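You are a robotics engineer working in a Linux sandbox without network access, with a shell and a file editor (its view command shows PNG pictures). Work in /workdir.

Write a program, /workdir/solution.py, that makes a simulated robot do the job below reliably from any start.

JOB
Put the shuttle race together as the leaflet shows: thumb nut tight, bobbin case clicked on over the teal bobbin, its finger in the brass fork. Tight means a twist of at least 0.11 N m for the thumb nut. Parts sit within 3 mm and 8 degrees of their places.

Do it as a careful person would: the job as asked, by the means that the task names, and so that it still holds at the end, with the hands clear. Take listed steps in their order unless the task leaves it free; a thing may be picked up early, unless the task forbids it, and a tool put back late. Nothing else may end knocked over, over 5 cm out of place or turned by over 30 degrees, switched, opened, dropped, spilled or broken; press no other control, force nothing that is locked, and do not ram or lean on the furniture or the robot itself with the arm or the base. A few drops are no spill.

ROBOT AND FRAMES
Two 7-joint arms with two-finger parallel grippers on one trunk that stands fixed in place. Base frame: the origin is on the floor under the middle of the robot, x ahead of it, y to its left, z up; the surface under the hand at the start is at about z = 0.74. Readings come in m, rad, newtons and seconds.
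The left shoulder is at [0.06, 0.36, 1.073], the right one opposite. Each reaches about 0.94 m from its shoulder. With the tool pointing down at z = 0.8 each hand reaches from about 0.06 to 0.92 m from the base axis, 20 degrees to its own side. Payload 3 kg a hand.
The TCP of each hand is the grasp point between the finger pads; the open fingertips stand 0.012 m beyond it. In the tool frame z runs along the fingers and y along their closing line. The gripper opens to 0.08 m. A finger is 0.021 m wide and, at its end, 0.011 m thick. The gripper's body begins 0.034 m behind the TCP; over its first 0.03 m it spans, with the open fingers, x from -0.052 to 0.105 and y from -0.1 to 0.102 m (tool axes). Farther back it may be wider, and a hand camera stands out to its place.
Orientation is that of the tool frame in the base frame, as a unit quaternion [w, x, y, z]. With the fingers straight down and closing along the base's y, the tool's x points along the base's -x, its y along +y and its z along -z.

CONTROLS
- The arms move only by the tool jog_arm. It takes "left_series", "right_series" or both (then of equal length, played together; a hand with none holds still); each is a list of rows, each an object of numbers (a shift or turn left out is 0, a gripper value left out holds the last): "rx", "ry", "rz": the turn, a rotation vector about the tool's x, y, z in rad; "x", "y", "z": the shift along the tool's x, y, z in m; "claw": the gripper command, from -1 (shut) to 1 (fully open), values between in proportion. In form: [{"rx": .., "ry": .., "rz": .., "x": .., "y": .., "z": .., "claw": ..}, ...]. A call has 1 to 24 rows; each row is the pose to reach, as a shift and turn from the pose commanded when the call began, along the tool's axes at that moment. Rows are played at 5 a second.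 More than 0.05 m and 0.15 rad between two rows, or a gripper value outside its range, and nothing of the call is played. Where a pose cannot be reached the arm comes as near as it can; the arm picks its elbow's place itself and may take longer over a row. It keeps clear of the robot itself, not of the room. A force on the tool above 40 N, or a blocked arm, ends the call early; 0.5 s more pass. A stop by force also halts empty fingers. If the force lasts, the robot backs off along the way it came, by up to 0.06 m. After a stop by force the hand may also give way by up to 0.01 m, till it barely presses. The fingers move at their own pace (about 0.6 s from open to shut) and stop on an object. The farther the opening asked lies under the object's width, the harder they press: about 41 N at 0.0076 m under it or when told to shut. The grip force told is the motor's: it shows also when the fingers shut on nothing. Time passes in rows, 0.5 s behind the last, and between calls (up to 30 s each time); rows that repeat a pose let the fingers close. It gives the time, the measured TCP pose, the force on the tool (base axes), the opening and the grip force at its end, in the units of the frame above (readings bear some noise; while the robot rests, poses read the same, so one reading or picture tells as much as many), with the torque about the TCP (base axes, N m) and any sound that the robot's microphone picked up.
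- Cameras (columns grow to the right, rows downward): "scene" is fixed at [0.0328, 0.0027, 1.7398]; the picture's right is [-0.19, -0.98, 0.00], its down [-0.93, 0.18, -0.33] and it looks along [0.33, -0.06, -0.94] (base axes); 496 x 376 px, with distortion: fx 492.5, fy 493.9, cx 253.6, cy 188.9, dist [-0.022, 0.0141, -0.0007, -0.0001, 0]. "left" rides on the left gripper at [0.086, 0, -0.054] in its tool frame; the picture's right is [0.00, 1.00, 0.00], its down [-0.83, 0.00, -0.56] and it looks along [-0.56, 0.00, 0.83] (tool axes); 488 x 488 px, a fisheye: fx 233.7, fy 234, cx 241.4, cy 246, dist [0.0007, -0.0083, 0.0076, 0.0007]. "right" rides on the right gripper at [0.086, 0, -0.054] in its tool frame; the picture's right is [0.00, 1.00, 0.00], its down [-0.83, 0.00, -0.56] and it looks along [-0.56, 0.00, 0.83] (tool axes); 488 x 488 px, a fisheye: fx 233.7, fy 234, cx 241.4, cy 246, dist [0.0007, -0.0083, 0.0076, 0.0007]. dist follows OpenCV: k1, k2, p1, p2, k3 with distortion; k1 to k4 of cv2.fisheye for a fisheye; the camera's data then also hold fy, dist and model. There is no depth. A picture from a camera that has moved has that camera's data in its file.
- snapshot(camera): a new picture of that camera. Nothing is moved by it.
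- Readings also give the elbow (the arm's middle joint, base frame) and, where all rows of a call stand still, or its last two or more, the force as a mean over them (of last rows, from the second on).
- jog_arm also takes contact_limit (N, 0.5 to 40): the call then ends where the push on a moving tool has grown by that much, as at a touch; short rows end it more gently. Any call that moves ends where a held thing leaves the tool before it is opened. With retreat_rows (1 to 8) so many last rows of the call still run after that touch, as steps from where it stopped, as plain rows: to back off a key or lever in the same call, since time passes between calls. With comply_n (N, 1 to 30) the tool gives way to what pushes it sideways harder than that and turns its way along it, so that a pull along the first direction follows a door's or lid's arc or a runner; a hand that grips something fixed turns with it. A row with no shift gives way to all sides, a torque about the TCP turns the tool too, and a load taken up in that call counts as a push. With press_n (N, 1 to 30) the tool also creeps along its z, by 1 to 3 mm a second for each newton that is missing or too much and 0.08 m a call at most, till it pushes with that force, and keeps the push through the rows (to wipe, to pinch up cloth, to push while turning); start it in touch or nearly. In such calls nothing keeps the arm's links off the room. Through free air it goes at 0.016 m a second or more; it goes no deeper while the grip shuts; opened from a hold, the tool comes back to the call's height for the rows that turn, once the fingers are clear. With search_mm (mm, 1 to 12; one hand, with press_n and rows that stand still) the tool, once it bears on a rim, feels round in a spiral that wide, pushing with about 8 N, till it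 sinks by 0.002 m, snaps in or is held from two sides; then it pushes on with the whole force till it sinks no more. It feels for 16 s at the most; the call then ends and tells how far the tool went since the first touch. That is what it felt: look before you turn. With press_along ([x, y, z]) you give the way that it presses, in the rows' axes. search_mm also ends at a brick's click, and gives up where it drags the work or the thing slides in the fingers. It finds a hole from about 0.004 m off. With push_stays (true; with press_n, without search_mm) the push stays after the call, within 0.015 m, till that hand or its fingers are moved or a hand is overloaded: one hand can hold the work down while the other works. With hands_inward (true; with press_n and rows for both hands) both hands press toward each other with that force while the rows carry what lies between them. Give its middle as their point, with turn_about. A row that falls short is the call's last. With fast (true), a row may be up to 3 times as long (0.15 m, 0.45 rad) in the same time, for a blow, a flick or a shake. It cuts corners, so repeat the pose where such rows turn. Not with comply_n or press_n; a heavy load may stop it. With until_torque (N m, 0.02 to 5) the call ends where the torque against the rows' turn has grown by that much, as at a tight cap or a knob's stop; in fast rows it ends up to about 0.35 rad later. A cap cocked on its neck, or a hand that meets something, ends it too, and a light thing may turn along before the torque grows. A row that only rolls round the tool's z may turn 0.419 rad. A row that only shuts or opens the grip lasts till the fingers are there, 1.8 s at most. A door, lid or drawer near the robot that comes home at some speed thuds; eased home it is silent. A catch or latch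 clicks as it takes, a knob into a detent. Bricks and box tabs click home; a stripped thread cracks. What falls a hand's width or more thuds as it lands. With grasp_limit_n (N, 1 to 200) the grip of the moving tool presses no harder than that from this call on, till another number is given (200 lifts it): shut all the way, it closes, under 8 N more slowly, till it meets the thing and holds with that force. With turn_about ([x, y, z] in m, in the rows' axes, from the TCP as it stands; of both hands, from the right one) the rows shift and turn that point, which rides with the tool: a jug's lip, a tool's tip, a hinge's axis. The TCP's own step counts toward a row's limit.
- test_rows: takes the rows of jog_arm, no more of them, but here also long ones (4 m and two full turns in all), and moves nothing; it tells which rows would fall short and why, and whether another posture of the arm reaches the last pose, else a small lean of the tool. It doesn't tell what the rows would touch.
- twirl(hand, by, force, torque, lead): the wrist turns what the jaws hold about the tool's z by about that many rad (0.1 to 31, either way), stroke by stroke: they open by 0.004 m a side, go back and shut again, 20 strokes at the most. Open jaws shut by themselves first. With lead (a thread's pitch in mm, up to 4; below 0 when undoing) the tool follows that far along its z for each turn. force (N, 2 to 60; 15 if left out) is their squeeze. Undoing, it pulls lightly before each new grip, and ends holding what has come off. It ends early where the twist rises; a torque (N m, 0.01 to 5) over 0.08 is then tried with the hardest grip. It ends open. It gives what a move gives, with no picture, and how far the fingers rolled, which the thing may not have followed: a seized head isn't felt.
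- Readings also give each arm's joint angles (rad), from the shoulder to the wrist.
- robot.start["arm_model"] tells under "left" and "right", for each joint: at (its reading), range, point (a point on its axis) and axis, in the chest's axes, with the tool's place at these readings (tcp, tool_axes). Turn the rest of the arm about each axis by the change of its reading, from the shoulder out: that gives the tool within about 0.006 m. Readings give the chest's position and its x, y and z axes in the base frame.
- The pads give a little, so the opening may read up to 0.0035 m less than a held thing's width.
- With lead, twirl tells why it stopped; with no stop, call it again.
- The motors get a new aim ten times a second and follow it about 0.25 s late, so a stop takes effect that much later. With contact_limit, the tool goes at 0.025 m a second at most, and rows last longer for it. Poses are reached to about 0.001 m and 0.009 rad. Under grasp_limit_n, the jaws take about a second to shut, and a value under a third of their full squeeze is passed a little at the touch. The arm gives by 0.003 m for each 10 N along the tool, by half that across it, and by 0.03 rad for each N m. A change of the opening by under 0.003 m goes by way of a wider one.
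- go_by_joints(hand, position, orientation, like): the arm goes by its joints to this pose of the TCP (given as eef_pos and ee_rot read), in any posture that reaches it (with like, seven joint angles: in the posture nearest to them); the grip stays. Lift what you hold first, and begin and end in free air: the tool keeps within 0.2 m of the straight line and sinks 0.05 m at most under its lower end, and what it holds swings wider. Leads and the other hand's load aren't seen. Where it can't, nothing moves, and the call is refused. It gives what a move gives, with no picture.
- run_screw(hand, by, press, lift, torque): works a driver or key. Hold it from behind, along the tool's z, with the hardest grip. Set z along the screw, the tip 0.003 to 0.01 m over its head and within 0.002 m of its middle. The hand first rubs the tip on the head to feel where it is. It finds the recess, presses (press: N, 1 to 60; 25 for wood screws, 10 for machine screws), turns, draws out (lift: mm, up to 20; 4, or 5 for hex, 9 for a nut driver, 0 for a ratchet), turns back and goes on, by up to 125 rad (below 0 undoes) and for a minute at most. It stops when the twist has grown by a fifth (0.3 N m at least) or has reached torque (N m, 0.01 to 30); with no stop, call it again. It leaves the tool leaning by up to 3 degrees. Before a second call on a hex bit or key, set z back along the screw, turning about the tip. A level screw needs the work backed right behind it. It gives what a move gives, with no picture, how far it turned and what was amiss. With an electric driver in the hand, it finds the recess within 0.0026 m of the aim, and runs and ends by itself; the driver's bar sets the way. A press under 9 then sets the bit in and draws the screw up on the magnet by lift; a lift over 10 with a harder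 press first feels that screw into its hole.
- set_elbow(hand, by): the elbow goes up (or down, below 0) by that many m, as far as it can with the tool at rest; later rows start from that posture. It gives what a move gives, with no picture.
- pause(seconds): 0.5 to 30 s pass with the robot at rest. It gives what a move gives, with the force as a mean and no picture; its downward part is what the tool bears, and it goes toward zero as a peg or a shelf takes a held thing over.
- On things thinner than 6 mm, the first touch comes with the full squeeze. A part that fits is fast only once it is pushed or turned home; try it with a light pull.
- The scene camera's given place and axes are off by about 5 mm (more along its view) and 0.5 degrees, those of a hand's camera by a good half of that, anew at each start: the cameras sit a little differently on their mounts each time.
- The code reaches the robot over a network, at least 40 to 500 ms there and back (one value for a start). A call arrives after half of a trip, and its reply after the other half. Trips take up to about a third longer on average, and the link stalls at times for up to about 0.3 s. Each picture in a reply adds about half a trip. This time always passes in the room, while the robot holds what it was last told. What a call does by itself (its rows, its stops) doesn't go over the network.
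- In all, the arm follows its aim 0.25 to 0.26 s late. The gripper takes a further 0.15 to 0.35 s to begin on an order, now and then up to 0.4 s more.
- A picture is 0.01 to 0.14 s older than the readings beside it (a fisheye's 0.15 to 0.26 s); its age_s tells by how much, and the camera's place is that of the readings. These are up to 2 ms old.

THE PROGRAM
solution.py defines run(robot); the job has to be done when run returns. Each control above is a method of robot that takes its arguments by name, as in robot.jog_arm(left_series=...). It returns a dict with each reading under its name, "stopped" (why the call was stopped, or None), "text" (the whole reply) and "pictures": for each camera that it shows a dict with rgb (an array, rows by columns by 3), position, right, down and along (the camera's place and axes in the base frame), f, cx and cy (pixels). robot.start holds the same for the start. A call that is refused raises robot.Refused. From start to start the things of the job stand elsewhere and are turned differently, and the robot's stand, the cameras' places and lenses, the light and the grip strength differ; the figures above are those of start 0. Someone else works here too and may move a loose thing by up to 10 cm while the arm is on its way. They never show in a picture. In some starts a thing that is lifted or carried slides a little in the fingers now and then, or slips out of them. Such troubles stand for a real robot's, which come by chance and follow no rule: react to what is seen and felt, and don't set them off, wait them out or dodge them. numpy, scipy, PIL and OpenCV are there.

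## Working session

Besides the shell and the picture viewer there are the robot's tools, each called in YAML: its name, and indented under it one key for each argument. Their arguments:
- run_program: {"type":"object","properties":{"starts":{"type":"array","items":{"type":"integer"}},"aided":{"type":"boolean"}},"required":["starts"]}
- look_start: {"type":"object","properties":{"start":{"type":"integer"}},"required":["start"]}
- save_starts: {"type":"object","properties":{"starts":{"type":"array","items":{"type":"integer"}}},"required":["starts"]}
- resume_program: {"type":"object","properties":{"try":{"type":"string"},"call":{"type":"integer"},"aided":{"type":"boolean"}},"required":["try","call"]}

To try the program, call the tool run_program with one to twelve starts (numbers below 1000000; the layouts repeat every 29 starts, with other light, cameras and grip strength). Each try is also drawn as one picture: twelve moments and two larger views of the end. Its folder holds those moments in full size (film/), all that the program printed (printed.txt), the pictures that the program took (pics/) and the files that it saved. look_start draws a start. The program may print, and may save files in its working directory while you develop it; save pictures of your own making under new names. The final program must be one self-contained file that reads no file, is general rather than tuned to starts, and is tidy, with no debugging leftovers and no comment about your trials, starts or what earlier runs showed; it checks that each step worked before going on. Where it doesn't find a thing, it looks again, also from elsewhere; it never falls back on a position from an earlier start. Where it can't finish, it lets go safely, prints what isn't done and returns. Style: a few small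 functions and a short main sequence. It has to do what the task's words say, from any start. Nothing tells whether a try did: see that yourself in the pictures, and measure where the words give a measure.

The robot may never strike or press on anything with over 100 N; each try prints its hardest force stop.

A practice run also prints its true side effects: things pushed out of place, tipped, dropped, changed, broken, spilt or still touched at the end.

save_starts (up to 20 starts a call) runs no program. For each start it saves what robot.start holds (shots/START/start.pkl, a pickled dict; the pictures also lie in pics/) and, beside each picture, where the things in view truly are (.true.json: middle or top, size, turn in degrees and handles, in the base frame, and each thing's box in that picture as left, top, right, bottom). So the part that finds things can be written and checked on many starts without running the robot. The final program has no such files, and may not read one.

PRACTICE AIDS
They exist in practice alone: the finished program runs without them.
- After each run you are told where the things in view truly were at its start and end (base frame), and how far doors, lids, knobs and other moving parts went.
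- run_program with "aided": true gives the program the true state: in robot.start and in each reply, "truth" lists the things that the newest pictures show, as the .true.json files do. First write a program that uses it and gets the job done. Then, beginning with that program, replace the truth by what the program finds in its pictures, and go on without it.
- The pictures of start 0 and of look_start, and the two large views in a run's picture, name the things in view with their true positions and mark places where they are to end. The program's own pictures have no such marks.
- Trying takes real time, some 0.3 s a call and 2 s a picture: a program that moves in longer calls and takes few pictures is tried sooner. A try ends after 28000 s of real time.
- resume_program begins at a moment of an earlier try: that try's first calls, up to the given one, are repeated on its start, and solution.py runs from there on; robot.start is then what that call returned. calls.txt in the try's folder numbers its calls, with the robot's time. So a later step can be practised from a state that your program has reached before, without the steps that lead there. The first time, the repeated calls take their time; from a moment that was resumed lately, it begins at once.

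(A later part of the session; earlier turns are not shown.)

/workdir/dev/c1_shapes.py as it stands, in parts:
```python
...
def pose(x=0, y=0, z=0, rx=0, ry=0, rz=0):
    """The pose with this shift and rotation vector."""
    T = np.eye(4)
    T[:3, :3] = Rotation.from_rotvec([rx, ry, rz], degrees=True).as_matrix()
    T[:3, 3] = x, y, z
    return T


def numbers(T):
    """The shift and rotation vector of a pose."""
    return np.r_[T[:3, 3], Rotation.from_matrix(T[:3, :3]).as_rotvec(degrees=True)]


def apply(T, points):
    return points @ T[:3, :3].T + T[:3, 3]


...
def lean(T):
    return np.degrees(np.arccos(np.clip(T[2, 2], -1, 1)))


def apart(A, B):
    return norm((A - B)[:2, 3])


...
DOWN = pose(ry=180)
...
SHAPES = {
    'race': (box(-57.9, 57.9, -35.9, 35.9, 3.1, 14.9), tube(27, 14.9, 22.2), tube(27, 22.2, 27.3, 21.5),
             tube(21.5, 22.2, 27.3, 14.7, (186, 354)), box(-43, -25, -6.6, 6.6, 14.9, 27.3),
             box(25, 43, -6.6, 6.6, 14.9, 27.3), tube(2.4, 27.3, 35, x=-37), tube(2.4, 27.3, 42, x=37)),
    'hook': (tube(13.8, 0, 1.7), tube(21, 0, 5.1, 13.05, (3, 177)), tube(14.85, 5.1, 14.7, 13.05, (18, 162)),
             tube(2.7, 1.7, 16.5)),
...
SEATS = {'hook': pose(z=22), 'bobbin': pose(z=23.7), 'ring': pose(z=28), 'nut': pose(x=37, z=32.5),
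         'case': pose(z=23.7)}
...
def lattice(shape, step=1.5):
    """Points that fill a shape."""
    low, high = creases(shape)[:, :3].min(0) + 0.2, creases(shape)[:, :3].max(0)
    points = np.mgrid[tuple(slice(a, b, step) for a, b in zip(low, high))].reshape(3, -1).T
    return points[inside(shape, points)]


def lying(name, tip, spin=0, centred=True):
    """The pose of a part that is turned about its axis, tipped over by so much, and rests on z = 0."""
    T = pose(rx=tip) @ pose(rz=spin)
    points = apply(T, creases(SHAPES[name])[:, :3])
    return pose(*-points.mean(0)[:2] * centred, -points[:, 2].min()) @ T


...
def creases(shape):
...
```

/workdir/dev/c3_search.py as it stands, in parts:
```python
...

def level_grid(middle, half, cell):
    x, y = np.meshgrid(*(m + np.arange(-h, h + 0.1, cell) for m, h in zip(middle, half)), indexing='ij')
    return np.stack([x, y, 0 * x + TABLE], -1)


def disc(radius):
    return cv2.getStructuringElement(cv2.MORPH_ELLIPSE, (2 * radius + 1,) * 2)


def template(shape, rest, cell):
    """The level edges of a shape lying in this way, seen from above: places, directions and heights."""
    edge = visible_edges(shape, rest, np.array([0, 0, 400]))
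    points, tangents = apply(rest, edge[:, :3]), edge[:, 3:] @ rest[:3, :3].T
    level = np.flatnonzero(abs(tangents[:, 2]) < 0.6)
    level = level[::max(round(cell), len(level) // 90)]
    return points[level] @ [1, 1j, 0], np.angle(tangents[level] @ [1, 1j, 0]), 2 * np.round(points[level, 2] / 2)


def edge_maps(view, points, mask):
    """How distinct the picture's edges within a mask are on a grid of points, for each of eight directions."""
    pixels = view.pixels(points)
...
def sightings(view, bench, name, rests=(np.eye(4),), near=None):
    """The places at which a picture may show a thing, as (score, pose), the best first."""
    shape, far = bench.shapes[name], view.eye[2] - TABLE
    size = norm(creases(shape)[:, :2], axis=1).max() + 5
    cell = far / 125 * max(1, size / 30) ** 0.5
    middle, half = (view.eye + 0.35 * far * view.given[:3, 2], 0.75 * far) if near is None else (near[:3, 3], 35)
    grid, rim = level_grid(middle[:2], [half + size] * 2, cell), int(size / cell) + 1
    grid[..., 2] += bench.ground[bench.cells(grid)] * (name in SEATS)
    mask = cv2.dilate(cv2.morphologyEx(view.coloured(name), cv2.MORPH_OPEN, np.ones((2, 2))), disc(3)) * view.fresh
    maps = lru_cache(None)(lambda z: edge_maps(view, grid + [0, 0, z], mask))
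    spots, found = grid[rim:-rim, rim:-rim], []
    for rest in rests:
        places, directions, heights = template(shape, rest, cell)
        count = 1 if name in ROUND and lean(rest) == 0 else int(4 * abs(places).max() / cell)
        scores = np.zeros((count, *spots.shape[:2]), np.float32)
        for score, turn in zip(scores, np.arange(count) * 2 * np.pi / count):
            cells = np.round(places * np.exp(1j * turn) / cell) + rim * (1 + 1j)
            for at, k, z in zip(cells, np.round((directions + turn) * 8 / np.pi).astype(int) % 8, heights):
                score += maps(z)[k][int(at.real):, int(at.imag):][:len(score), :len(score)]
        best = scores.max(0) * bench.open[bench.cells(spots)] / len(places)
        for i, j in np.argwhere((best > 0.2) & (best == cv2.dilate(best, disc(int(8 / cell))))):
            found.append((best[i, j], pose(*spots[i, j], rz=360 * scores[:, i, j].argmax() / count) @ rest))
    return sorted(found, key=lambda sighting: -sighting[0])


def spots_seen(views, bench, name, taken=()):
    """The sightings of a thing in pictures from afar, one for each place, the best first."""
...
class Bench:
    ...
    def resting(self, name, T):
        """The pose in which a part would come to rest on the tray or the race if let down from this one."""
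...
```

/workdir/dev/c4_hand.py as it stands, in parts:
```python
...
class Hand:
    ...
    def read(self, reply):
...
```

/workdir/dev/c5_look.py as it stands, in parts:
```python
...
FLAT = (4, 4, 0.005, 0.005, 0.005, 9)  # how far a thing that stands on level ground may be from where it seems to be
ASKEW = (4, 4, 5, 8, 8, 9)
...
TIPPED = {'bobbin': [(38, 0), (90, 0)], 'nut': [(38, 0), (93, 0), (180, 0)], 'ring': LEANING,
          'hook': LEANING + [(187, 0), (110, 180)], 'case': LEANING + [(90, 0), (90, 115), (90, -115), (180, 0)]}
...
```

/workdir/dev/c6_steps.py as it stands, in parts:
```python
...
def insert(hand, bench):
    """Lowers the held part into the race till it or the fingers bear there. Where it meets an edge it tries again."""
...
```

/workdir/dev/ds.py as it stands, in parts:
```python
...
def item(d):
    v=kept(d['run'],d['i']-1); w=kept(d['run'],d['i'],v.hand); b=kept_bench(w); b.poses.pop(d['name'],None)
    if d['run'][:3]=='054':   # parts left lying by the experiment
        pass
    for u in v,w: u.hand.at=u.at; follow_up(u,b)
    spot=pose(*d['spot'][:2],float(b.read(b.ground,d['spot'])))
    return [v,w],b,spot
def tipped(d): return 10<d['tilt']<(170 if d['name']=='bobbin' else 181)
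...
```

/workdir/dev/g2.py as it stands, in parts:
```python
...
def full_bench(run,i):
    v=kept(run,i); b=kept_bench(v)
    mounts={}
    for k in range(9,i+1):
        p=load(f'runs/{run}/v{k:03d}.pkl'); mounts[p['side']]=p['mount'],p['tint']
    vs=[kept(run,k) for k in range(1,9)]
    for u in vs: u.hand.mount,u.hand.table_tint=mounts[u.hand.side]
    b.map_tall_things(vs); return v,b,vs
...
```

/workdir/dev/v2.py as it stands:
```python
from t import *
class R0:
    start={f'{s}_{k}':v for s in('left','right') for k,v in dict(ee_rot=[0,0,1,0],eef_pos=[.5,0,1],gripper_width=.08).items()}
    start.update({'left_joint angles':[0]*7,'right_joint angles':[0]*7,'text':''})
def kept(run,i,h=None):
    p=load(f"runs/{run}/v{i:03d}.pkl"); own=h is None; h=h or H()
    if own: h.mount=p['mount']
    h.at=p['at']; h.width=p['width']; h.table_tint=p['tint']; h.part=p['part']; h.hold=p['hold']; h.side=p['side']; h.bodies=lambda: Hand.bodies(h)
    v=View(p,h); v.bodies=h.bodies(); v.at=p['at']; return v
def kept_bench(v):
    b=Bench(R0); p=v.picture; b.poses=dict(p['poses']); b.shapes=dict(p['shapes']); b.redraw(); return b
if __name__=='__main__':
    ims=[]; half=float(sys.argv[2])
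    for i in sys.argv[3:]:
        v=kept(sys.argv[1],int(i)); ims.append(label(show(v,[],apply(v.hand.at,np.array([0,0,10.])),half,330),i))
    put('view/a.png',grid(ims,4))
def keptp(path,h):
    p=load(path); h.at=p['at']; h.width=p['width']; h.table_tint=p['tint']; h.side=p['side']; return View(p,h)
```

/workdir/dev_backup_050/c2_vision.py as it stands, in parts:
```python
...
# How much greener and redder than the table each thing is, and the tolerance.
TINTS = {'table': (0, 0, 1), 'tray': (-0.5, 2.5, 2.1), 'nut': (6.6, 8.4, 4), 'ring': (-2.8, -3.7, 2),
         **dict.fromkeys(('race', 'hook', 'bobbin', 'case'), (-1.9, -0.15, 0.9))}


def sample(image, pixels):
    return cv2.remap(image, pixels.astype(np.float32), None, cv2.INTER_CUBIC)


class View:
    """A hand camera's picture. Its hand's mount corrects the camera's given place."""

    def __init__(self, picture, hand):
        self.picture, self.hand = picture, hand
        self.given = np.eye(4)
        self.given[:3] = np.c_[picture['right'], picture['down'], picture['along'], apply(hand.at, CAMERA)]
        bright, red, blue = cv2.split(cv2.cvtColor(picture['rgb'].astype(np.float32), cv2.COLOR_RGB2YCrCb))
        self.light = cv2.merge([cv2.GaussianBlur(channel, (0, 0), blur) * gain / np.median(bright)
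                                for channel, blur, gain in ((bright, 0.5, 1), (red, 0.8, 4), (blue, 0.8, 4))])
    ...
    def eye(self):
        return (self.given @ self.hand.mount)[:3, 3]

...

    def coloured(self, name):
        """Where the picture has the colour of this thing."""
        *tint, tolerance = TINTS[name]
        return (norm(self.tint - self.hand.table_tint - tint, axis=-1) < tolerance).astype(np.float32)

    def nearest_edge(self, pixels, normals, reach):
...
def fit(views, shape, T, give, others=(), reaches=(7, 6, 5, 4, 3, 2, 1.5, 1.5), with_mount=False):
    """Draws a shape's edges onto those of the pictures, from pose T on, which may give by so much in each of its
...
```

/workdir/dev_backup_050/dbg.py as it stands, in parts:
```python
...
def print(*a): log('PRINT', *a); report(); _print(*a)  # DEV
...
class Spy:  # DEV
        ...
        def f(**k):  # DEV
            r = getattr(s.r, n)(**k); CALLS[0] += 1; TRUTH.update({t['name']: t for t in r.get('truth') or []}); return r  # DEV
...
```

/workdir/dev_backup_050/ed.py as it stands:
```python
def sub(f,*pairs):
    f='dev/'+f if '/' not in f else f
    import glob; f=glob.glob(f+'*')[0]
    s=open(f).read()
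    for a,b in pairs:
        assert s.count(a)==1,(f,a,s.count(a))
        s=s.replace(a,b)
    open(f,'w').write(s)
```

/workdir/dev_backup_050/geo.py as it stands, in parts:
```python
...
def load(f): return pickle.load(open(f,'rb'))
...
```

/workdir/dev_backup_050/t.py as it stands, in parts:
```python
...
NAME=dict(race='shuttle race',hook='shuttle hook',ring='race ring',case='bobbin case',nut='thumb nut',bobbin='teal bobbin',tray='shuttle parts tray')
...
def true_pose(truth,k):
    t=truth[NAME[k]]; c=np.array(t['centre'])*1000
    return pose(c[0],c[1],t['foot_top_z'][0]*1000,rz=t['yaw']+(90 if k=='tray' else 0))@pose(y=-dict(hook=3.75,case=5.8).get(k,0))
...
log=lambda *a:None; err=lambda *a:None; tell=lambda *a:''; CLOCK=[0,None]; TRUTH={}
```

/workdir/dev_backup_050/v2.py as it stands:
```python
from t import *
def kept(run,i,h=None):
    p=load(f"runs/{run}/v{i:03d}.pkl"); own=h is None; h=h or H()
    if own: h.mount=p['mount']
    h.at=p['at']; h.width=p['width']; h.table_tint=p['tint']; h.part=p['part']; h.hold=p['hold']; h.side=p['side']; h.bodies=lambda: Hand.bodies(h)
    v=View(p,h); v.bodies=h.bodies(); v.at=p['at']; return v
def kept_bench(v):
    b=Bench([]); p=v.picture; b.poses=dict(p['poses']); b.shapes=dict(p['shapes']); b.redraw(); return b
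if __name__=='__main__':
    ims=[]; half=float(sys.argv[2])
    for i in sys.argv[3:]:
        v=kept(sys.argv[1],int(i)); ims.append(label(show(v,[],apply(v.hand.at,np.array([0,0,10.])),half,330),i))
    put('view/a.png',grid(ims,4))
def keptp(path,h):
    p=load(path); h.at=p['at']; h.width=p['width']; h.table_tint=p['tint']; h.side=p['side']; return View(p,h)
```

```bash
cd /workdir; cp -r dev dev_backup_054; python3 - <<'E'
import sys; sys.path.insert(0,'dev')
from ed import sub
sub('c2',
("""TINTS = {'table': (0, 0, 1), 'tray': (-0.5, 2.5, 2.1), 'nut': (6.6, 8.4, 4), 'ring': (-2.8, -3.7, 2),
         **dict.fromkeys(('race', 'hook', 'bobbin', 'case'), (-1.9, -0.15, 0.9))}
""","""STEEL, BRASS, GLINT, TEAL = (-1.9, -0.15, 0.9), (6.6, 8.4, 4), (3.8, 3.2, 1.4), (11, -7, 5)
TINTS = {'table': [(0, 0, 1)], 'tray': [(-0.5, 2.5, 2.1)], 'race': [STEEL], 'hook': [STEEL], 'bobbin': [STEEL, TEAL],
         'ring': [(-2.8, -3.7, 2)], 'nut': [BRASS, GLINT], 'case': [STEEL]}
"""),
("""    def coloured(self, name):
        \"\"\"Where the picture has the colour of this thing.\"\"\"
        *tint, tolerance = TINTS[name]
        return (norm(self.tint - self.hand.table_tint - tint, axis=-1) < tolerance).astype(np.float32)
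""","""    @lru_cache(16)
    def coloured(self, name):
        \"\"\"Where the picture has a colour of this thing.\"\"\"
        return np.any([norm(self.tint - self.hand.table_tint - tint, axis=-1) < tolerance
                       for *tint, tolerance in TINTS[name]], 0).astype(np.float32)

    def contrast(self, name, T):
        \"\"\"How much more of a part's colour there is within its outline at this pose than round it (-1 to 1).\"\"\"
        pixels = self.pixels(apply(T, lattice(SHAPES[name], 0.7)))
        return (outline(pixels[:, ::-1], self.fresh.shape, 3) * self.coloured(name)).sum()
"""),
("""class View:
""","""def disc(radius):
    return cv2.getStructuringElement(cv2.MORPH_ELLIPSE, (2 * radius + 1,) * 2)


def outline(points, size, margin):
    \"\"\"Weights that give the mean over the area of these points less the mean over a band round it.\"\"\"
    area = np.zeros(size, np.float32)
    area[tuple(np.clip(np.round(points), 0, np.array(size) - 1).astype(int).T)] = 1
    area = cv2.morphologyEx(area, cv2.MORPH_CLOSE, disc(1))
    band = cv2.dilate(area, disc(2 * margin)) - cv2.dilate(area, disc(margin // 2))
    return area / area.sum() - band / band.sum()


class View:
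"""),
)
sub('c3',
("""def disc(radius):
    return cv2.getStructuringElement(cv2.MORPH_ELLIPSE, (2 * radius + 1,) * 2)


""",""),
("""    mask = cv2.dilate(cv2.morphologyEx(view.coloured(name), cv2.MORPH_OPEN, np.ones((2, 2))), disc(3)) * view.fresh
""","""    mask = cv2.dilate(cv2.morphologyEx(view.coloured(name), cv2.MORPH_OPEN, np.ones((2, 2))), disc(3))
    mask = np.maximum(mask, PAR['gate']) * view.fresh
"""),
("""        scores = np.zeros((count, *spots.shape[:2]), np.float32)
        for score, turn in zip(scores, np.arange(count) * 2 * np.pi / count):
            cells = np.round(places * np.exp(1j * turn) / cell) + rim * (1 + 1j)
            for at, k, z in zip(cells, np.round((directions + turn) * 8 / np.pi).astype(int) % 8, heights):
                score += maps(z)[k][int(at.real):, int(at.imag):][:len(score), :len(score)]
        best = scores.max(0) * bench.open[bench.cells(spots)] / len(places)
        for i, j in np.argwhere((best > 0.2) & (best == cv2.dilate(best, disc(int(8 / cell))))):
            found.append((best[i, j], pose(*spots[i, j], rz=360 * scores[:, i, j].argmax() / count) @ rest))
""","""        scores, body = np.zeros((count, *spots.shape[:2]), np.float32), apply(rest, lattice(shape))
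        colour = sample(view.coloured(name), view.pixels(grid + [0, 0, np.percentile(body[:, 2], 70)]))
        for score, turn in zip(scores, np.arange(count) * 2 * np.pi / count):
            cells = np.round(places * np.exp(1j * turn) / cell) + rim * (1 + 1j)
            for at, k, z in zip(cells, np.round((directions + turn) * 8 / np.pi).astype(int) % 8, heights):
                score += maps(z)[k][int(at.real):, int(at.imag):][:len(score), :len(score)] / len(places)
            if name in SEATS:
                weights = outline(apply(pose(rz=np.degrees(turn)), body)[:, :2] / cell + rim + 4, (2 * rim + 9,) * 2, 2)
                score += PAR['colour'] * cv2.filter2D(colour, -1, weights)[rim:-rim, rim:-rim]
        scores *= bench.open[bench.cells(spots)]
        peaks = scores == ndimage.maximum_filter(scores, (count // 8 + 1, *[int(14 / cell)] * 2), mode='wrap')
        found += [(scores[k, i, j], pose(*spots[i, j], rz=360 * k / count) @ rest)
                  for k, i, j in np.argwhere(peaks & (scores > max(0.2, 0.6 * scores.max())))]
"""),
("def level_grid","PAR = dict(gate=0, colour=0.3)\n\n\ndef level_grid"),
)
E
cat > dev/r2.py <<'E'
# far search: rank of the true part in the survey
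from ds import *
from g2 import full_bench
import t,collections
from multiprocessing import Pool
cv2.setNumThreads(1)
runs=[f.split('/')[1] for f in sorted(glob.glob('runs/05[1-3]*/log.txt'))]
SET=[dict(gate=0,colour=0),dict(gate=0,colour=.3),dict(gate=.4,colour=.3),dict(gate=0,colour=.6)]
def one(run):
    v,b,vs=full_bench(run,17); tr=load(f'runs/{run}/v008.pkl')['truth']; out=[]
    for par in SET:
        PAR.update(par); row=[]
        race=true_pose(tr,'race'); on_race=[race@pose(x,y) for x in range(-50,51,20) for y in range(-30,31,20)]
        for name in SEATS:
            if NAME[name] not in tr: row.append((9,0,0)); continue
            S=spots_seen(vs,b,name,on_race); T=true_pose(tr,name)
            r=[k for k,(s,P) in enumerate(S) if apart(P,T)<12]
            others=[true_pose(tr,n) for n in SEATS if NAME[n] in tr]
            junk=max([s for s,P in S if all(apart(P,O)>25 for O in others)],default=0)
            row.append((r[0],S[r[0]][0],junk) if r else (8,0,junk))
        out.append(row)
    return out
if __name__=='__main__':
    R=np.array(Pool(2).map(one,runs)); pickle.dump((runs,R),open('dev/r2.pkl','wb'))
    for k,par in enumerate(SET):
        print(par)
        for j,name in enumerate(SEATS):
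            a=R[:,k,j]; a=a[a[:,0]<9]; print('  ',name,'ranks',dict(sorted(collections.Counter(a[:,0].astype(int).tolist()).items())),'margin to junk',np.sort(a[:,1]-a[:,2])[[0,1,2,len(a)//2]])
E
time OMP_NUM_THREADS=1 timeout 570 python3 dev/r2.py
```

```text
{'gate': 0, 'colour': 0}
   hook ranks {0: 24, 1: 2} margin to junk [0.12 0.17 0.18 0.27]
   bobbin ranks {0: 14, 1: 9, 2: 1, 5: 2} margin to junk [-0.04 -0.03  0.09  0.3 ]
   ring ranks {0: 26} margin to junk [0.45 0.52 0.53 0.65]
   nut ranks {0: 26} margin to junk [0.18 0.19 0.19 0.32]
   case ranks {0: 26} margin to junk [0.12 0.12 0.13 0.22]
{'gate': 0, 'colour': 0.3}
   hook ranks {0: 26} margin to junk [0.23 0.31 0.32 0.45]
   bobbin ranks {0: 17, 1: 6, 2: 3} margin to junk [0.   0.06 0.25 0.45]
   ring ranks {0: 26} margin to junk [0.51 0.58 0.63 0.88]
   nut ranks {0: 26} margin to junk [0.26 0.27 0.29 0.46]
   case ranks {0: 24, 1: 2} margin to junk [0.19 0.29 0.29 0.41]
{'gate': 0.4, 'colour': 0.3}
   hook ranks {0: 26} margin to junk [0.23 0.3  0.33 0.46]
   bobbin ranks {0: 18, 1: 5, 2: 3} margin to junk [0.05 0.07 0.25 0.48]
   ring ranks {0: 26} margin to junk [0.61 0.64 0.67 0.78]
   nut ranks {0: 26} margin to junk [0.28 0.31 0.31 0.46]
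   case ranks {0: 24, 1: 2} margin to junk [0.16 0.28 0.31 0.41]
{'gate': 0, 'colour': 0.6}
   hook ranks {0: 26} margin to junk [0.29 0.39 0.42 0.56]
   bobbin ranks {0: 17, 1: 7, 2: 2} margin to junk [0.06 0.23 0.33 0.56]
   ring ranks {0: 26} margin to junk [0.64 0.66 0.72 1.03]
   nut ranks {0: 26} margin to junk [0.33 0.37 0.38 0.56]
   case ranks {0: 24, 1: 2} margin to junk [0.18 0.31 0.39 0.51]
real	6m9.929s
user	11m25.979s
sys	0m0.800s
```

```bash
cd /workdir; cat > dev/r3.py <<'E'
# near recognition: dump candidates
from ds import *
from multiprocessing import Pool
cv2.setNumThreads(1)
MID=dict(hook=(0,3.75,8.75),bobbin=(0,0,5.7),ring=(0,0,6.2),nut=(0,0,8),case=(0,5.8,9))
def centre(name,T): return apply(T,np.array(MID[name]))
PAR.update(gate=.4,colour=.4)
def one(k):
    d=D[k]; name=d['name']; views,b,spot=item(d); seat=b.poses['race']@SEATS[name]; out=[]
    shape,others=SHAPES[name],[(b.shapes['race'],b.poses['race'])]
    def add(stage,T,s,**more):
        P=apply(T,creases(shape)[:,:3]); gap=P[:,2]-b.read(b.solid,P)
        out.append(dict(stage=stage,T=T,s=s,c=[v.contrast(name,T) for v in views],lean=lean(T),e=centre(name,T)-d['c'],sunk=(b.read(b.ground,P)-P[:,2]).max(),gap=gap.min(),
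            seat=numbers(inv(seat)@T),**more))
    def near(stage,T):
        starts=[T]+[T@pose(rz=180)]*(name=='ring')
        if lean(T)<30:
            for S in starts: add(stage+'flat',*fit(views,shape,S,FLAT,others))
            starts+=[S@lying(name,180,180,centred=False) for S in starts if name not in ('bobbin','ring')]
        sight=views[0].eye-T[:3,3]
        for S in starts:
            add(stage+'rest',*fit(views,shape,b.resting(name,S),ASKEW,others)); add(stage+'up',*fit(views,shape,pose(*7*sight/sight[2])@S,ASKEW,others))
    if apart(spot,seat)<30: near('seat',seat)
    for n,(sc,T) in enumerate(sightings(views[0],b,name,[np.eye(4)],spot)[:3]): near(f'A{n}',T)
    for n,(sc,T) in enumerate(sightings(views[0],b,name,[lying(name,*w) for w in TIPPED[name]],spot)[:12]): near(f'B{n}',T)
    merit=lambda r: r['s']+0.2*np.mean(r['c'])
    for rnd in range(2):
        top=sorted(out,key=merit,reverse=True); picks=[]
        for r in top:
            if all(norm(numbers(inv(r['T'])@p['T']))>6 for p in picks): picks.append(r)
            if len(picks)==2: break
        for n,r in enumerate(picks):
            M=pose(*centre(name,r['T']))
            for nud in pose(),pose(rx=14),pose(rx=-14),pose(ry=14),pose(ry=-14),pose(rz=14),pose(rz=-14):
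                add(f'C{rnd}{n}',*fit(views,shape,M@nud@inv(M)@r['T'],ASKEW,others))
    pickle.dump(out,open(f'/tmp/cand/{k}.pkl','wb'))
D=pickle.load(open('dev/ds.pkl','rb'))
if __name__=='__main__':
    import os; os.makedirs('/tmp/cand',exist_ok=True); rng=np.random.default_rng(0)
    tip=[k for k,d in enumerate(D) if d['d']<32 and tipped(d)]
    up=[k for k,d in enumerate(D) if d['d']<32 and not tipped(d) and (d['run'] in('053_start120','053_start121') or rng.random()<(.45 if norm(d['rel'][:2])<70 and d['run']>='054' else .13))]
    far=[k for k,d in enumerate(D) if d['d']>60 and rng.random()<(.22 if d['name']=='nut' else .5)]
    print(len(tip),len(up),len(far),flush=True)
    ks=tip+list(rng.permutation(up+far))
    for _ in Pool(2).imap_unordered(one,ks): pass
    print('done')
E
OMP_NUM_THREADS=1 nohup python3 dev/r3.py > /tmp/r3.log 2>&1 &
sleep 5; cd /workdir; F='follow|SHORT|elbow|ALT'; for a in "054_start13 4[78]" "054_start13 6[23]" "054_start24 7[45]" "054_start17 95"; do set -- $a; echo == $1; grep -E "^\[$2 " runs/$1/log.txt | grep -Ev "follow|ALT" | cut -c1-330; done
```

```text
== 054_start13
[47 c204 360s] inspect right ring [(0.74, 0), (0.72, 0), (0.71, 0), (0.66, 0), (0.63, 0)] [0.3 0.6 0.  0.1 0.  0. ]
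[47 c204 360s] located ring [0.3 0.6 0.  0.  0.  0. ]
[47 c204 360s] grip right ring [ 0.  24.8 17.2 90. ] 13.8 cost 0.5 0.37 roll 100.4 lean 0.0
[48 c208 367s] hover ring 0.72 [-0.23  0.01  0.19 -0.28 -0.15 -0.07]
[48 c211 373s]   jog stopped in row 1 (right hand): the force on the tool passed its limit at 40 N (the readings are from after the [-0.9  -0.87  0.2  -0.02  0.23  0.06] {} at [ 424.8     2.    757.      0.34   -0.   -170.02] [0.4, 0.0, -0.5]
== 054_start13
[62 c282 516s] inspect right ring [(0.74, 0), (0.73, 0), (0.71, 0), (0.71, 0), (0.71, 0)] [-0.3  0.2  0.1  0.1  0.   0. ]
[62 c282 516s] located ring [-0.3  0.2  0.1  0.1  0.   0. ]
[62 c282 516s] sits ring [   4.72 -115.58  -27.86  -99.71    0.04] ('true', array([   4.1, -115.1,    0. , -100. ]), 0)
[62 c282 516s] grip left ring [ 0.  24.8 17.2 90. ] 13.8 cost 1.05 0.37 roll -9.91 lean 0.0
[63 c287 531s] hover ring 0.62 [-0.38  0.02 -0.3  -0.27 -0.04  0.23]
[63 c290 537s]   jog stopped in row 1 (left hand): the force on the tool passed its limit at 40 N (the readings are from after the  [ 1.77  0.72  0.43 -0.04  0.16  0.09] {} at [461.1   71.2  756.9    0.13   0.13 -90.97] [0.0, 0.3, 1.9]
== 054_start24
[74 c342 523s] inspect left ring [(0.65, 0), (0.65, 0), (0.62, 0), (0.62, 0), (0.61, 0)] [0.1 0.  0.  0.1 0.  0. ]
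[74 c342 523s] located ring [0.1 0.  0.  0.1 0.  0. ]
[74 c342 523s] grip left ring [  0.   24.8  17.2 -90. ] 13.8 cost 0.47 0.31 roll 94.58 lean 0.0
[75 c345 532s] hover ring 0.59 [ 0.5   0.04  0.09 -0.43 -0.12 -0.18]
[75 c348 538s]   jog stopped in row 1 (left hand): the force on the tool passed its limit at 40 N (the readings are from after the  [-0.21  0.75  0.1   0.    0.    0.04] {} at [ 391.1  -222.6   757.1    -0.     -0.    -10.91] [0.1, 0.6, 0.0]
== 054_start17
[95 c443 759s] inspect left nut [(0.34, 11), (0.3, 9), (0.27, 178), (0.25, 7), (0.25, 171)] [-1.6 -1.3  8.6 -0.  11.2 90. ]
[95 c443 759s] inspect left nut [(0.34, 11), (0.3, 9), (0.29, 173), (0.28, 178), (0.27, 178)] [-1.6 -1.3  8.6 -0.  11.2 90. ]
[95 c443 759s] RESULT nut False ('true', array([ -21.1, -102. ,   -3. ,    3. ]), 90)
[95 c444 764s]   SHORT left [595.2 -61.6 811.3] 60.38 [ 2.86 -1.72 -1.56  1.57 -1.72  1.58  0.89] : row 10 (row 10: joint 1, 2 at its end (1 is at the shoulder); short by 0.003 m and 0.0 rad)
[95 c446 766s]   jog  [37.99 58.54 -0.5  -0.17 -0.19 -5.65] {} at [594.8  -61.6  811.5    0.12  -0.23 -22.96] [-0.3, -0.8, -0.2]
[95 c447 767s]   SHORT left [594.8 -61.6 811.5] 60.29 [ 2.86 -1.72 -1.56  1.57 -1.72  1.58  0.89] : row 2 (row 2: joint 1, 2 at its end (1 is at the shoulder); short by 0.031 m and 0.035 rad)
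[95 c448 768s]   jog  [40.93 45.29 -0.5  -0.17 -0.2  -4.5 ] {} at [594.8  -61.6  811.5    0.12  -0.23 -22.96] [0.2, 0.6, -0.3]
[95 c449 769s]   SHORT left [594.8 -61.6 811.5] 60.29 [ 2.86 -1.72 -1.56  1.57 -1.72  1.58  0.89] : row 2 (row 2: joint 1, 2 at its end (1 is at the shoulder); short by 0.035 m and 0.035 rad)
[95 c450 771s]   jog  [46.25 52.58 -0.5  -0.17 -0.19 -4.98] {} at [594.8  -61.6  811.5    0.12  -0.23 -22.96] [0.5, -0.8, 0.4]
[95 c450 771s] RESULT case False ('true', array([-331.6,    7.9,    6. , -146. ]), 0)
```

```bash
cd /workdir; sed -n '209,213p' runs/054_start13/calls.txt | cut -c1-300; python3 - <<'E'
import sys; sys.path.insert(0,'dev')
from v2 import *
for i in range(82,96):
    p=load(f'runs/054_start17/v{i:03d}.pkl'); print(i,p['call'],p['side'],numbers(p['at']@DOWN).round(0),np.array(p['joints']),p['part'])
E
grep -E "^\[(8[5-9]|9.) .*(elbow|SHORT)" runs/054_start17/log.txt | cut -c1-260 | head
```

```text
209 370.0 s jog_arm
210 372.1 s jog_arm
211 373.2 s jog_arm
212 374.9 s jog_arm
213 376.0 s pause
82 377 left [441. 216. 810.  -0.   0.  15.] [ 0.35  0.19  0.01  2.69 -0.01  0.26  0.63] ring
83 386 left [527. 241. 811.   0.  -0.  16.] [ 0.27  0.32 -0.02  2.45  0.01  0.37  0.53] None
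84 390 left [475. 222. 811.  -0.   0.   6.] [ 0.29  0.24  0.03  2.6  -0.02  0.3   0.44] None
85 394 left [457.  52. 811.  -0.  -0. -16.] [ 0.5   0.36  0.15  2.38 -0.13  0.4   0.48] None
86 398 left [403.  65. 811.  -0.   0. -26.] [ 0.49  0.28  0.19  2.54 -0.16  0.33  0.37] None
87 402 left [394.  70. 780.  -0.   0. -90.] [ 0.33  0.38  0.31  2.54 -0.44  0.27 -0.54] None
88 408 left [395.  71. 756.  -0.   0. -90.] [ 0.38  0.45  0.24  2.51 -0.5   0.22 -0.49] nut
89 418 left [482. 224. 946.  -0.  -0.  -3.] [ 2.44  0.21 -2.11  2.56  0.28  0.71  0.06] None
90 422 left [624. 221. 810.  -0.  -0.  -0.] [ 2.78 -0.62 -2.55  2.06 -0.59  0.62  0.62] None
91 426 left [570. 221. 811.  -0.   0.  -0.] [ 2.78 -0.5  -2.57  2.26 -0.55  0.51  0.64] None
92 430 left [633. 231. 811.   0.   0.   0.] [ 2.85 -0.61 -2.63  2.05 -0.51  0.61  0.57] None
93 434 left [579. 231. 811.   0.   0.   0.] [ 2.75 -0.52 -2.55  2.24 -0.57  0.54  0.65] None
94 438 left [631. 232. 811.  -0.  -0.   1.] [ 2.85 -0.6  -2.65  2.06 -0.49  0.6   0.56] None
95 443 left [575. 231. 811.  -0.  -0.   1.] [ 2.75 -0.51 -2.55  2.25 -0.57  0.52  0.66] None
[88 c415 727s]   SHORT left [482.  224.3 945.6] 59.96 [ 2.44  0.21 -2.11  2.56  0.27  0.71  0.06] : row 1
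[88 c415 727s]   elbow [ 2.14  0.43 -1.8   2.53  0.6   0.81 -0.18] [ 2.44  0.21 -2.11  2.56  0.27  0.71  0.06] [ 0.4  0.1 -0.1] 1.4 
[89 c420 734s]   SHORT left [624.4 220.6 810. ] 58.53 [ 2.78 -0.62 -2.55  2.06 -0.59  0.62  0.62] : row 1
[89 c420 734s]   elbow [ 2.54 -0.77 -2.29  2.04 -0.87  0.75  0.79] [ 2.78 -0.62 -2.55  2.06 -0.59  0.62  0.62] [ 0.2 -0.2  0.1] 1.3 
[90 c424 738s]   SHORT left [569.9 220.6 811.5] 59.95 [ 2.78 -0.5  -2.57  2.26 -0.55  0.51  0.64] : row 1
[90 c424 738s]   elbow [ 2.56 -0.6  -2.35  2.24 -0.78  0.6   0.79] [ 2.78 -0.5  -2.57  2.26 -0.55  0.51  0.64] [ 0.1 -0.3  0. ] 1.2 
[91 c428 743s]   SHORT left [633.1 230.5 811.1] 58.19 [ 2.85 -0.61 -2.63  2.05 -0.51  0.61  0.57] : row 1
[91 c428 743s]   elbow [ 2.65 -0.7  -2.43  2.02 -0.72  0.69  0.7 ] [ 2.85 -0.61 -2.63  2.05 -0.51  0.61  0.57] [-0.1 -0.4  0.3] 1.3 
[92 c432 747s]   SHORT left [578.7 230.6 811.2] 59.47 [ 2.75 -0.52 -2.55  2.24 -0.57  0.54  0.65] : row 1
[92 c432 747s]   elbow [ 2.68 -0.55 -2.48  2.23 -0.65  0.56  0.7 ] [ 2.75 -0.52 -2.55  2.24 -0.57  0.54  0.65] [-0.5 -0.2  0.2] 1.1 
```

```bash
cd /workdir; cat /tmp/r3.log; ls /tmp/cand | wc -l; grep -E "^\[(5[6-9]|6.|7[0-6]) " runs/054_start5/log.txt | grep -Ev "follow|ALT|SHORT|elbow|inspect" | cut -c1-200; python3 - <<'E'
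import sys; sys.path.insert(0,'dev')
from v2 import *
last=None
for f in sorted(glob.glob('runs/054_start9/v*.pkl')):
    p=load(f); t=p['truth'].get('leaflet')
    if t and (t['centre'],t['yaw'])!=last: print(f[-7:-4],p['call'],t['centre'],t['yaw'],numbers(p['at']@DOWN).round(0),p['side']); last=t['centre'],t['yaw']
E
```

```text
144 143 152
20
[56 c238 380s] in hand ring 0.58 [-0.49 -0.19 -0.41 -0.14  0.05  0.06] 53.1 [-0.   0.1  0.4 -0.1  0.2  0. ]
[56 c238 380s] gripped ring short -0.5 width 53.1 53.8 14.4
[57 c247 397s] HIGH ring edge -14.0 ('true', array([ 39.7,  49.3,  -6. , -22. ]), 24)
[59 c253 403s] SAMPLE ring [400.34  66.59 740.  ] ('true', array([ 39.7,  49.3,  -6. , -22. ]), 24)
[61 c259 408s] located ring [-0.7  1.9 17.2  0.4 24.3 24. ]
[61 c259 408s] sits ring [ 40.2   46.97 -16.8  -23.45  24.34] ('true', array([ 39.7,  49.3,  -6. , -22. ]), 24)
[61 c259 408s] grip right ring [  0.   21.   17.2 -90. ] 13.8 cost 3.8 0.02 roll 0.65 lean 0.0
[62 c262 413s] hover ring 0.75 [ 0.37 -0.56 -0.1  -0.26  0.09  0.02]
[62 c263 416s] PRINT a finger met something beside the ring
[64 c270 423s] located ring [-0.8  1.8 17.4  0.4 24.2 24. ]
[64 c270 423s] sits ring [ 40.06  47.1  -16.65 -23.41  24.24] ('true', array([ 39.7,  49.3,  -6. , -22. ]), 24)
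[64 c270 423s] grip left ring [ 0.  24.8 17.2 90. ] 13.8 cost 3.74 0.0 roll 1.77 lean 0.0
[65 c275 437s] hover ring 0.66 [ 0.18  0.06 -0.07  0.05  0.06 -0.05]
[65 c277 441s] PRINT a finger met something beside the ring
[67 c284 448s] located ring [-1.   1.6 17.4  0.3 24.4 24. ]
[67 c284 448s] sits ring [ 40.13  47.08 -16.64 -23.46  24.35] ('true', array([ 39.7,  49.3,  -6. , -22. ]), 24)
[67 c284 448s] grip right ring [  0.   24.8  17.2 -90. ] 13.8 cost 15.07 0.03 roll 0.78 lean 0.0
[68 c289 462s] hover ring 0.72 [-0.21 -0.48 -0.12 -0.23  0.19  0.02]
[68 c290 465s] PRINT a finger met something beside the ring
[70 c298 473s] located ring [-1.   2.  17.   0.4 24.4 24. ]
[70 c298 473s] sits ring [ 40.06  46.96 -16.99 -23.42  24.39] ('true', array([ 39.7,  49.3,  -6. , -22. ]), 24)
[70 c298 473s] grip left ring [ 0.  21.  17.2 90. ] 13.8 cost 16.28 0.0 roll 1.47 lean 0.0
[71 c304 489s] hover ring 0.67 [ 0.14  0.16  0.02  0.15  0.08 -0.06]
[71 c305 492s] PRINT a finger met something beside the ring
[73 c313 500s] located ring [-0.8  1.7 17.4  0.2 24.4 24. ]
[73 c313 500s] sits ring [ 39.99  46.97 -16.57 -23.54  24.43] ('true', array([ 39.7,  49.3,  -6. , -22. ]), 24)
[73 c313 500s] grip left ring [  0.   -0.   13.2 135. ] 53.8 cost 29.64 0.22 roll 40.75 lean 0.0
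[74 c316 506s] hover ring 0.63 [ 0.19  0.18 -0.01  0.24  0.18  0.17]
[75 c322 514s] in hand ring 0.63 [ 0.03  0.09  0.18 -0.03 -0.55 -0.08] 53.2 [-0.5  1.9 17.3  0.1 23.9 24. ]
[75 c322 514s] gripped ring short -0.26 width 53.2 53.8 14.3
[76 c327 522s] in hand ring 0.62 [-0.02 -0.    0.16 -0.12 -0.42  0.12] 53.2 [0.5 0.2 1.4 0.  0.4 1. ]
[76 c330 530s] insert left ring [0. 0.] above -8.5 base [ 0.48  0.07 28.62  0.08] tips 29.5 ('true', array([ 0.5,  0.9, 28. , -0. ]), 0)
[76 c332 532s] RESULT ring False ('true', array([ 0.,  0., 28., -0.]), 0)
001 4 [0.724, 0.063, 0.873] -82.0 [ 606.  340. 1028.    0.   -0.    0.] left
064 282 [0.742, 0.068, 0.873] -85.0 [542. 149. 812.   0.   0.  26.] left
```

```bash
cd /workdir; tail -3 /tmp/r3.log; ls /tmp/cand | wc -l; wc -l dev/c?_*.py; cat dev/build.py
```

```text
144 143 152
37
  191 dev/c1_shapes.py
  131 dev/c2_vision.py
  170 dev/c3_search.py
  167 dev/c4_hand.py
  207 dev/c5_look.py
  344 dev/c6_steps.py
 1210 total
import sys,glob
parts=sorted(glob.glob('dev/c[0-9]_*.py')); mode=sys.argv[1]
if mode.startswith('exp'): parts=[p for p in parts if int(p[5]) in (1,2,4)]+['dev/dbg.py',f'dev/{mode}.py']
elif mode=='dev': parts+=['dev/dbg.py']+[f'dev/{m}.py' for m in sys.argv[2:]]
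s=''.join(open(p).read() for p in parts)
if mode=='final': s=''.join(l for l in s.splitlines(True) if not l.rstrip().endswith('# DEV'))
compile(s,'solution.py','exec'); open('solution.py','w').write(s); print(len(s.splitlines()),'lines')
```

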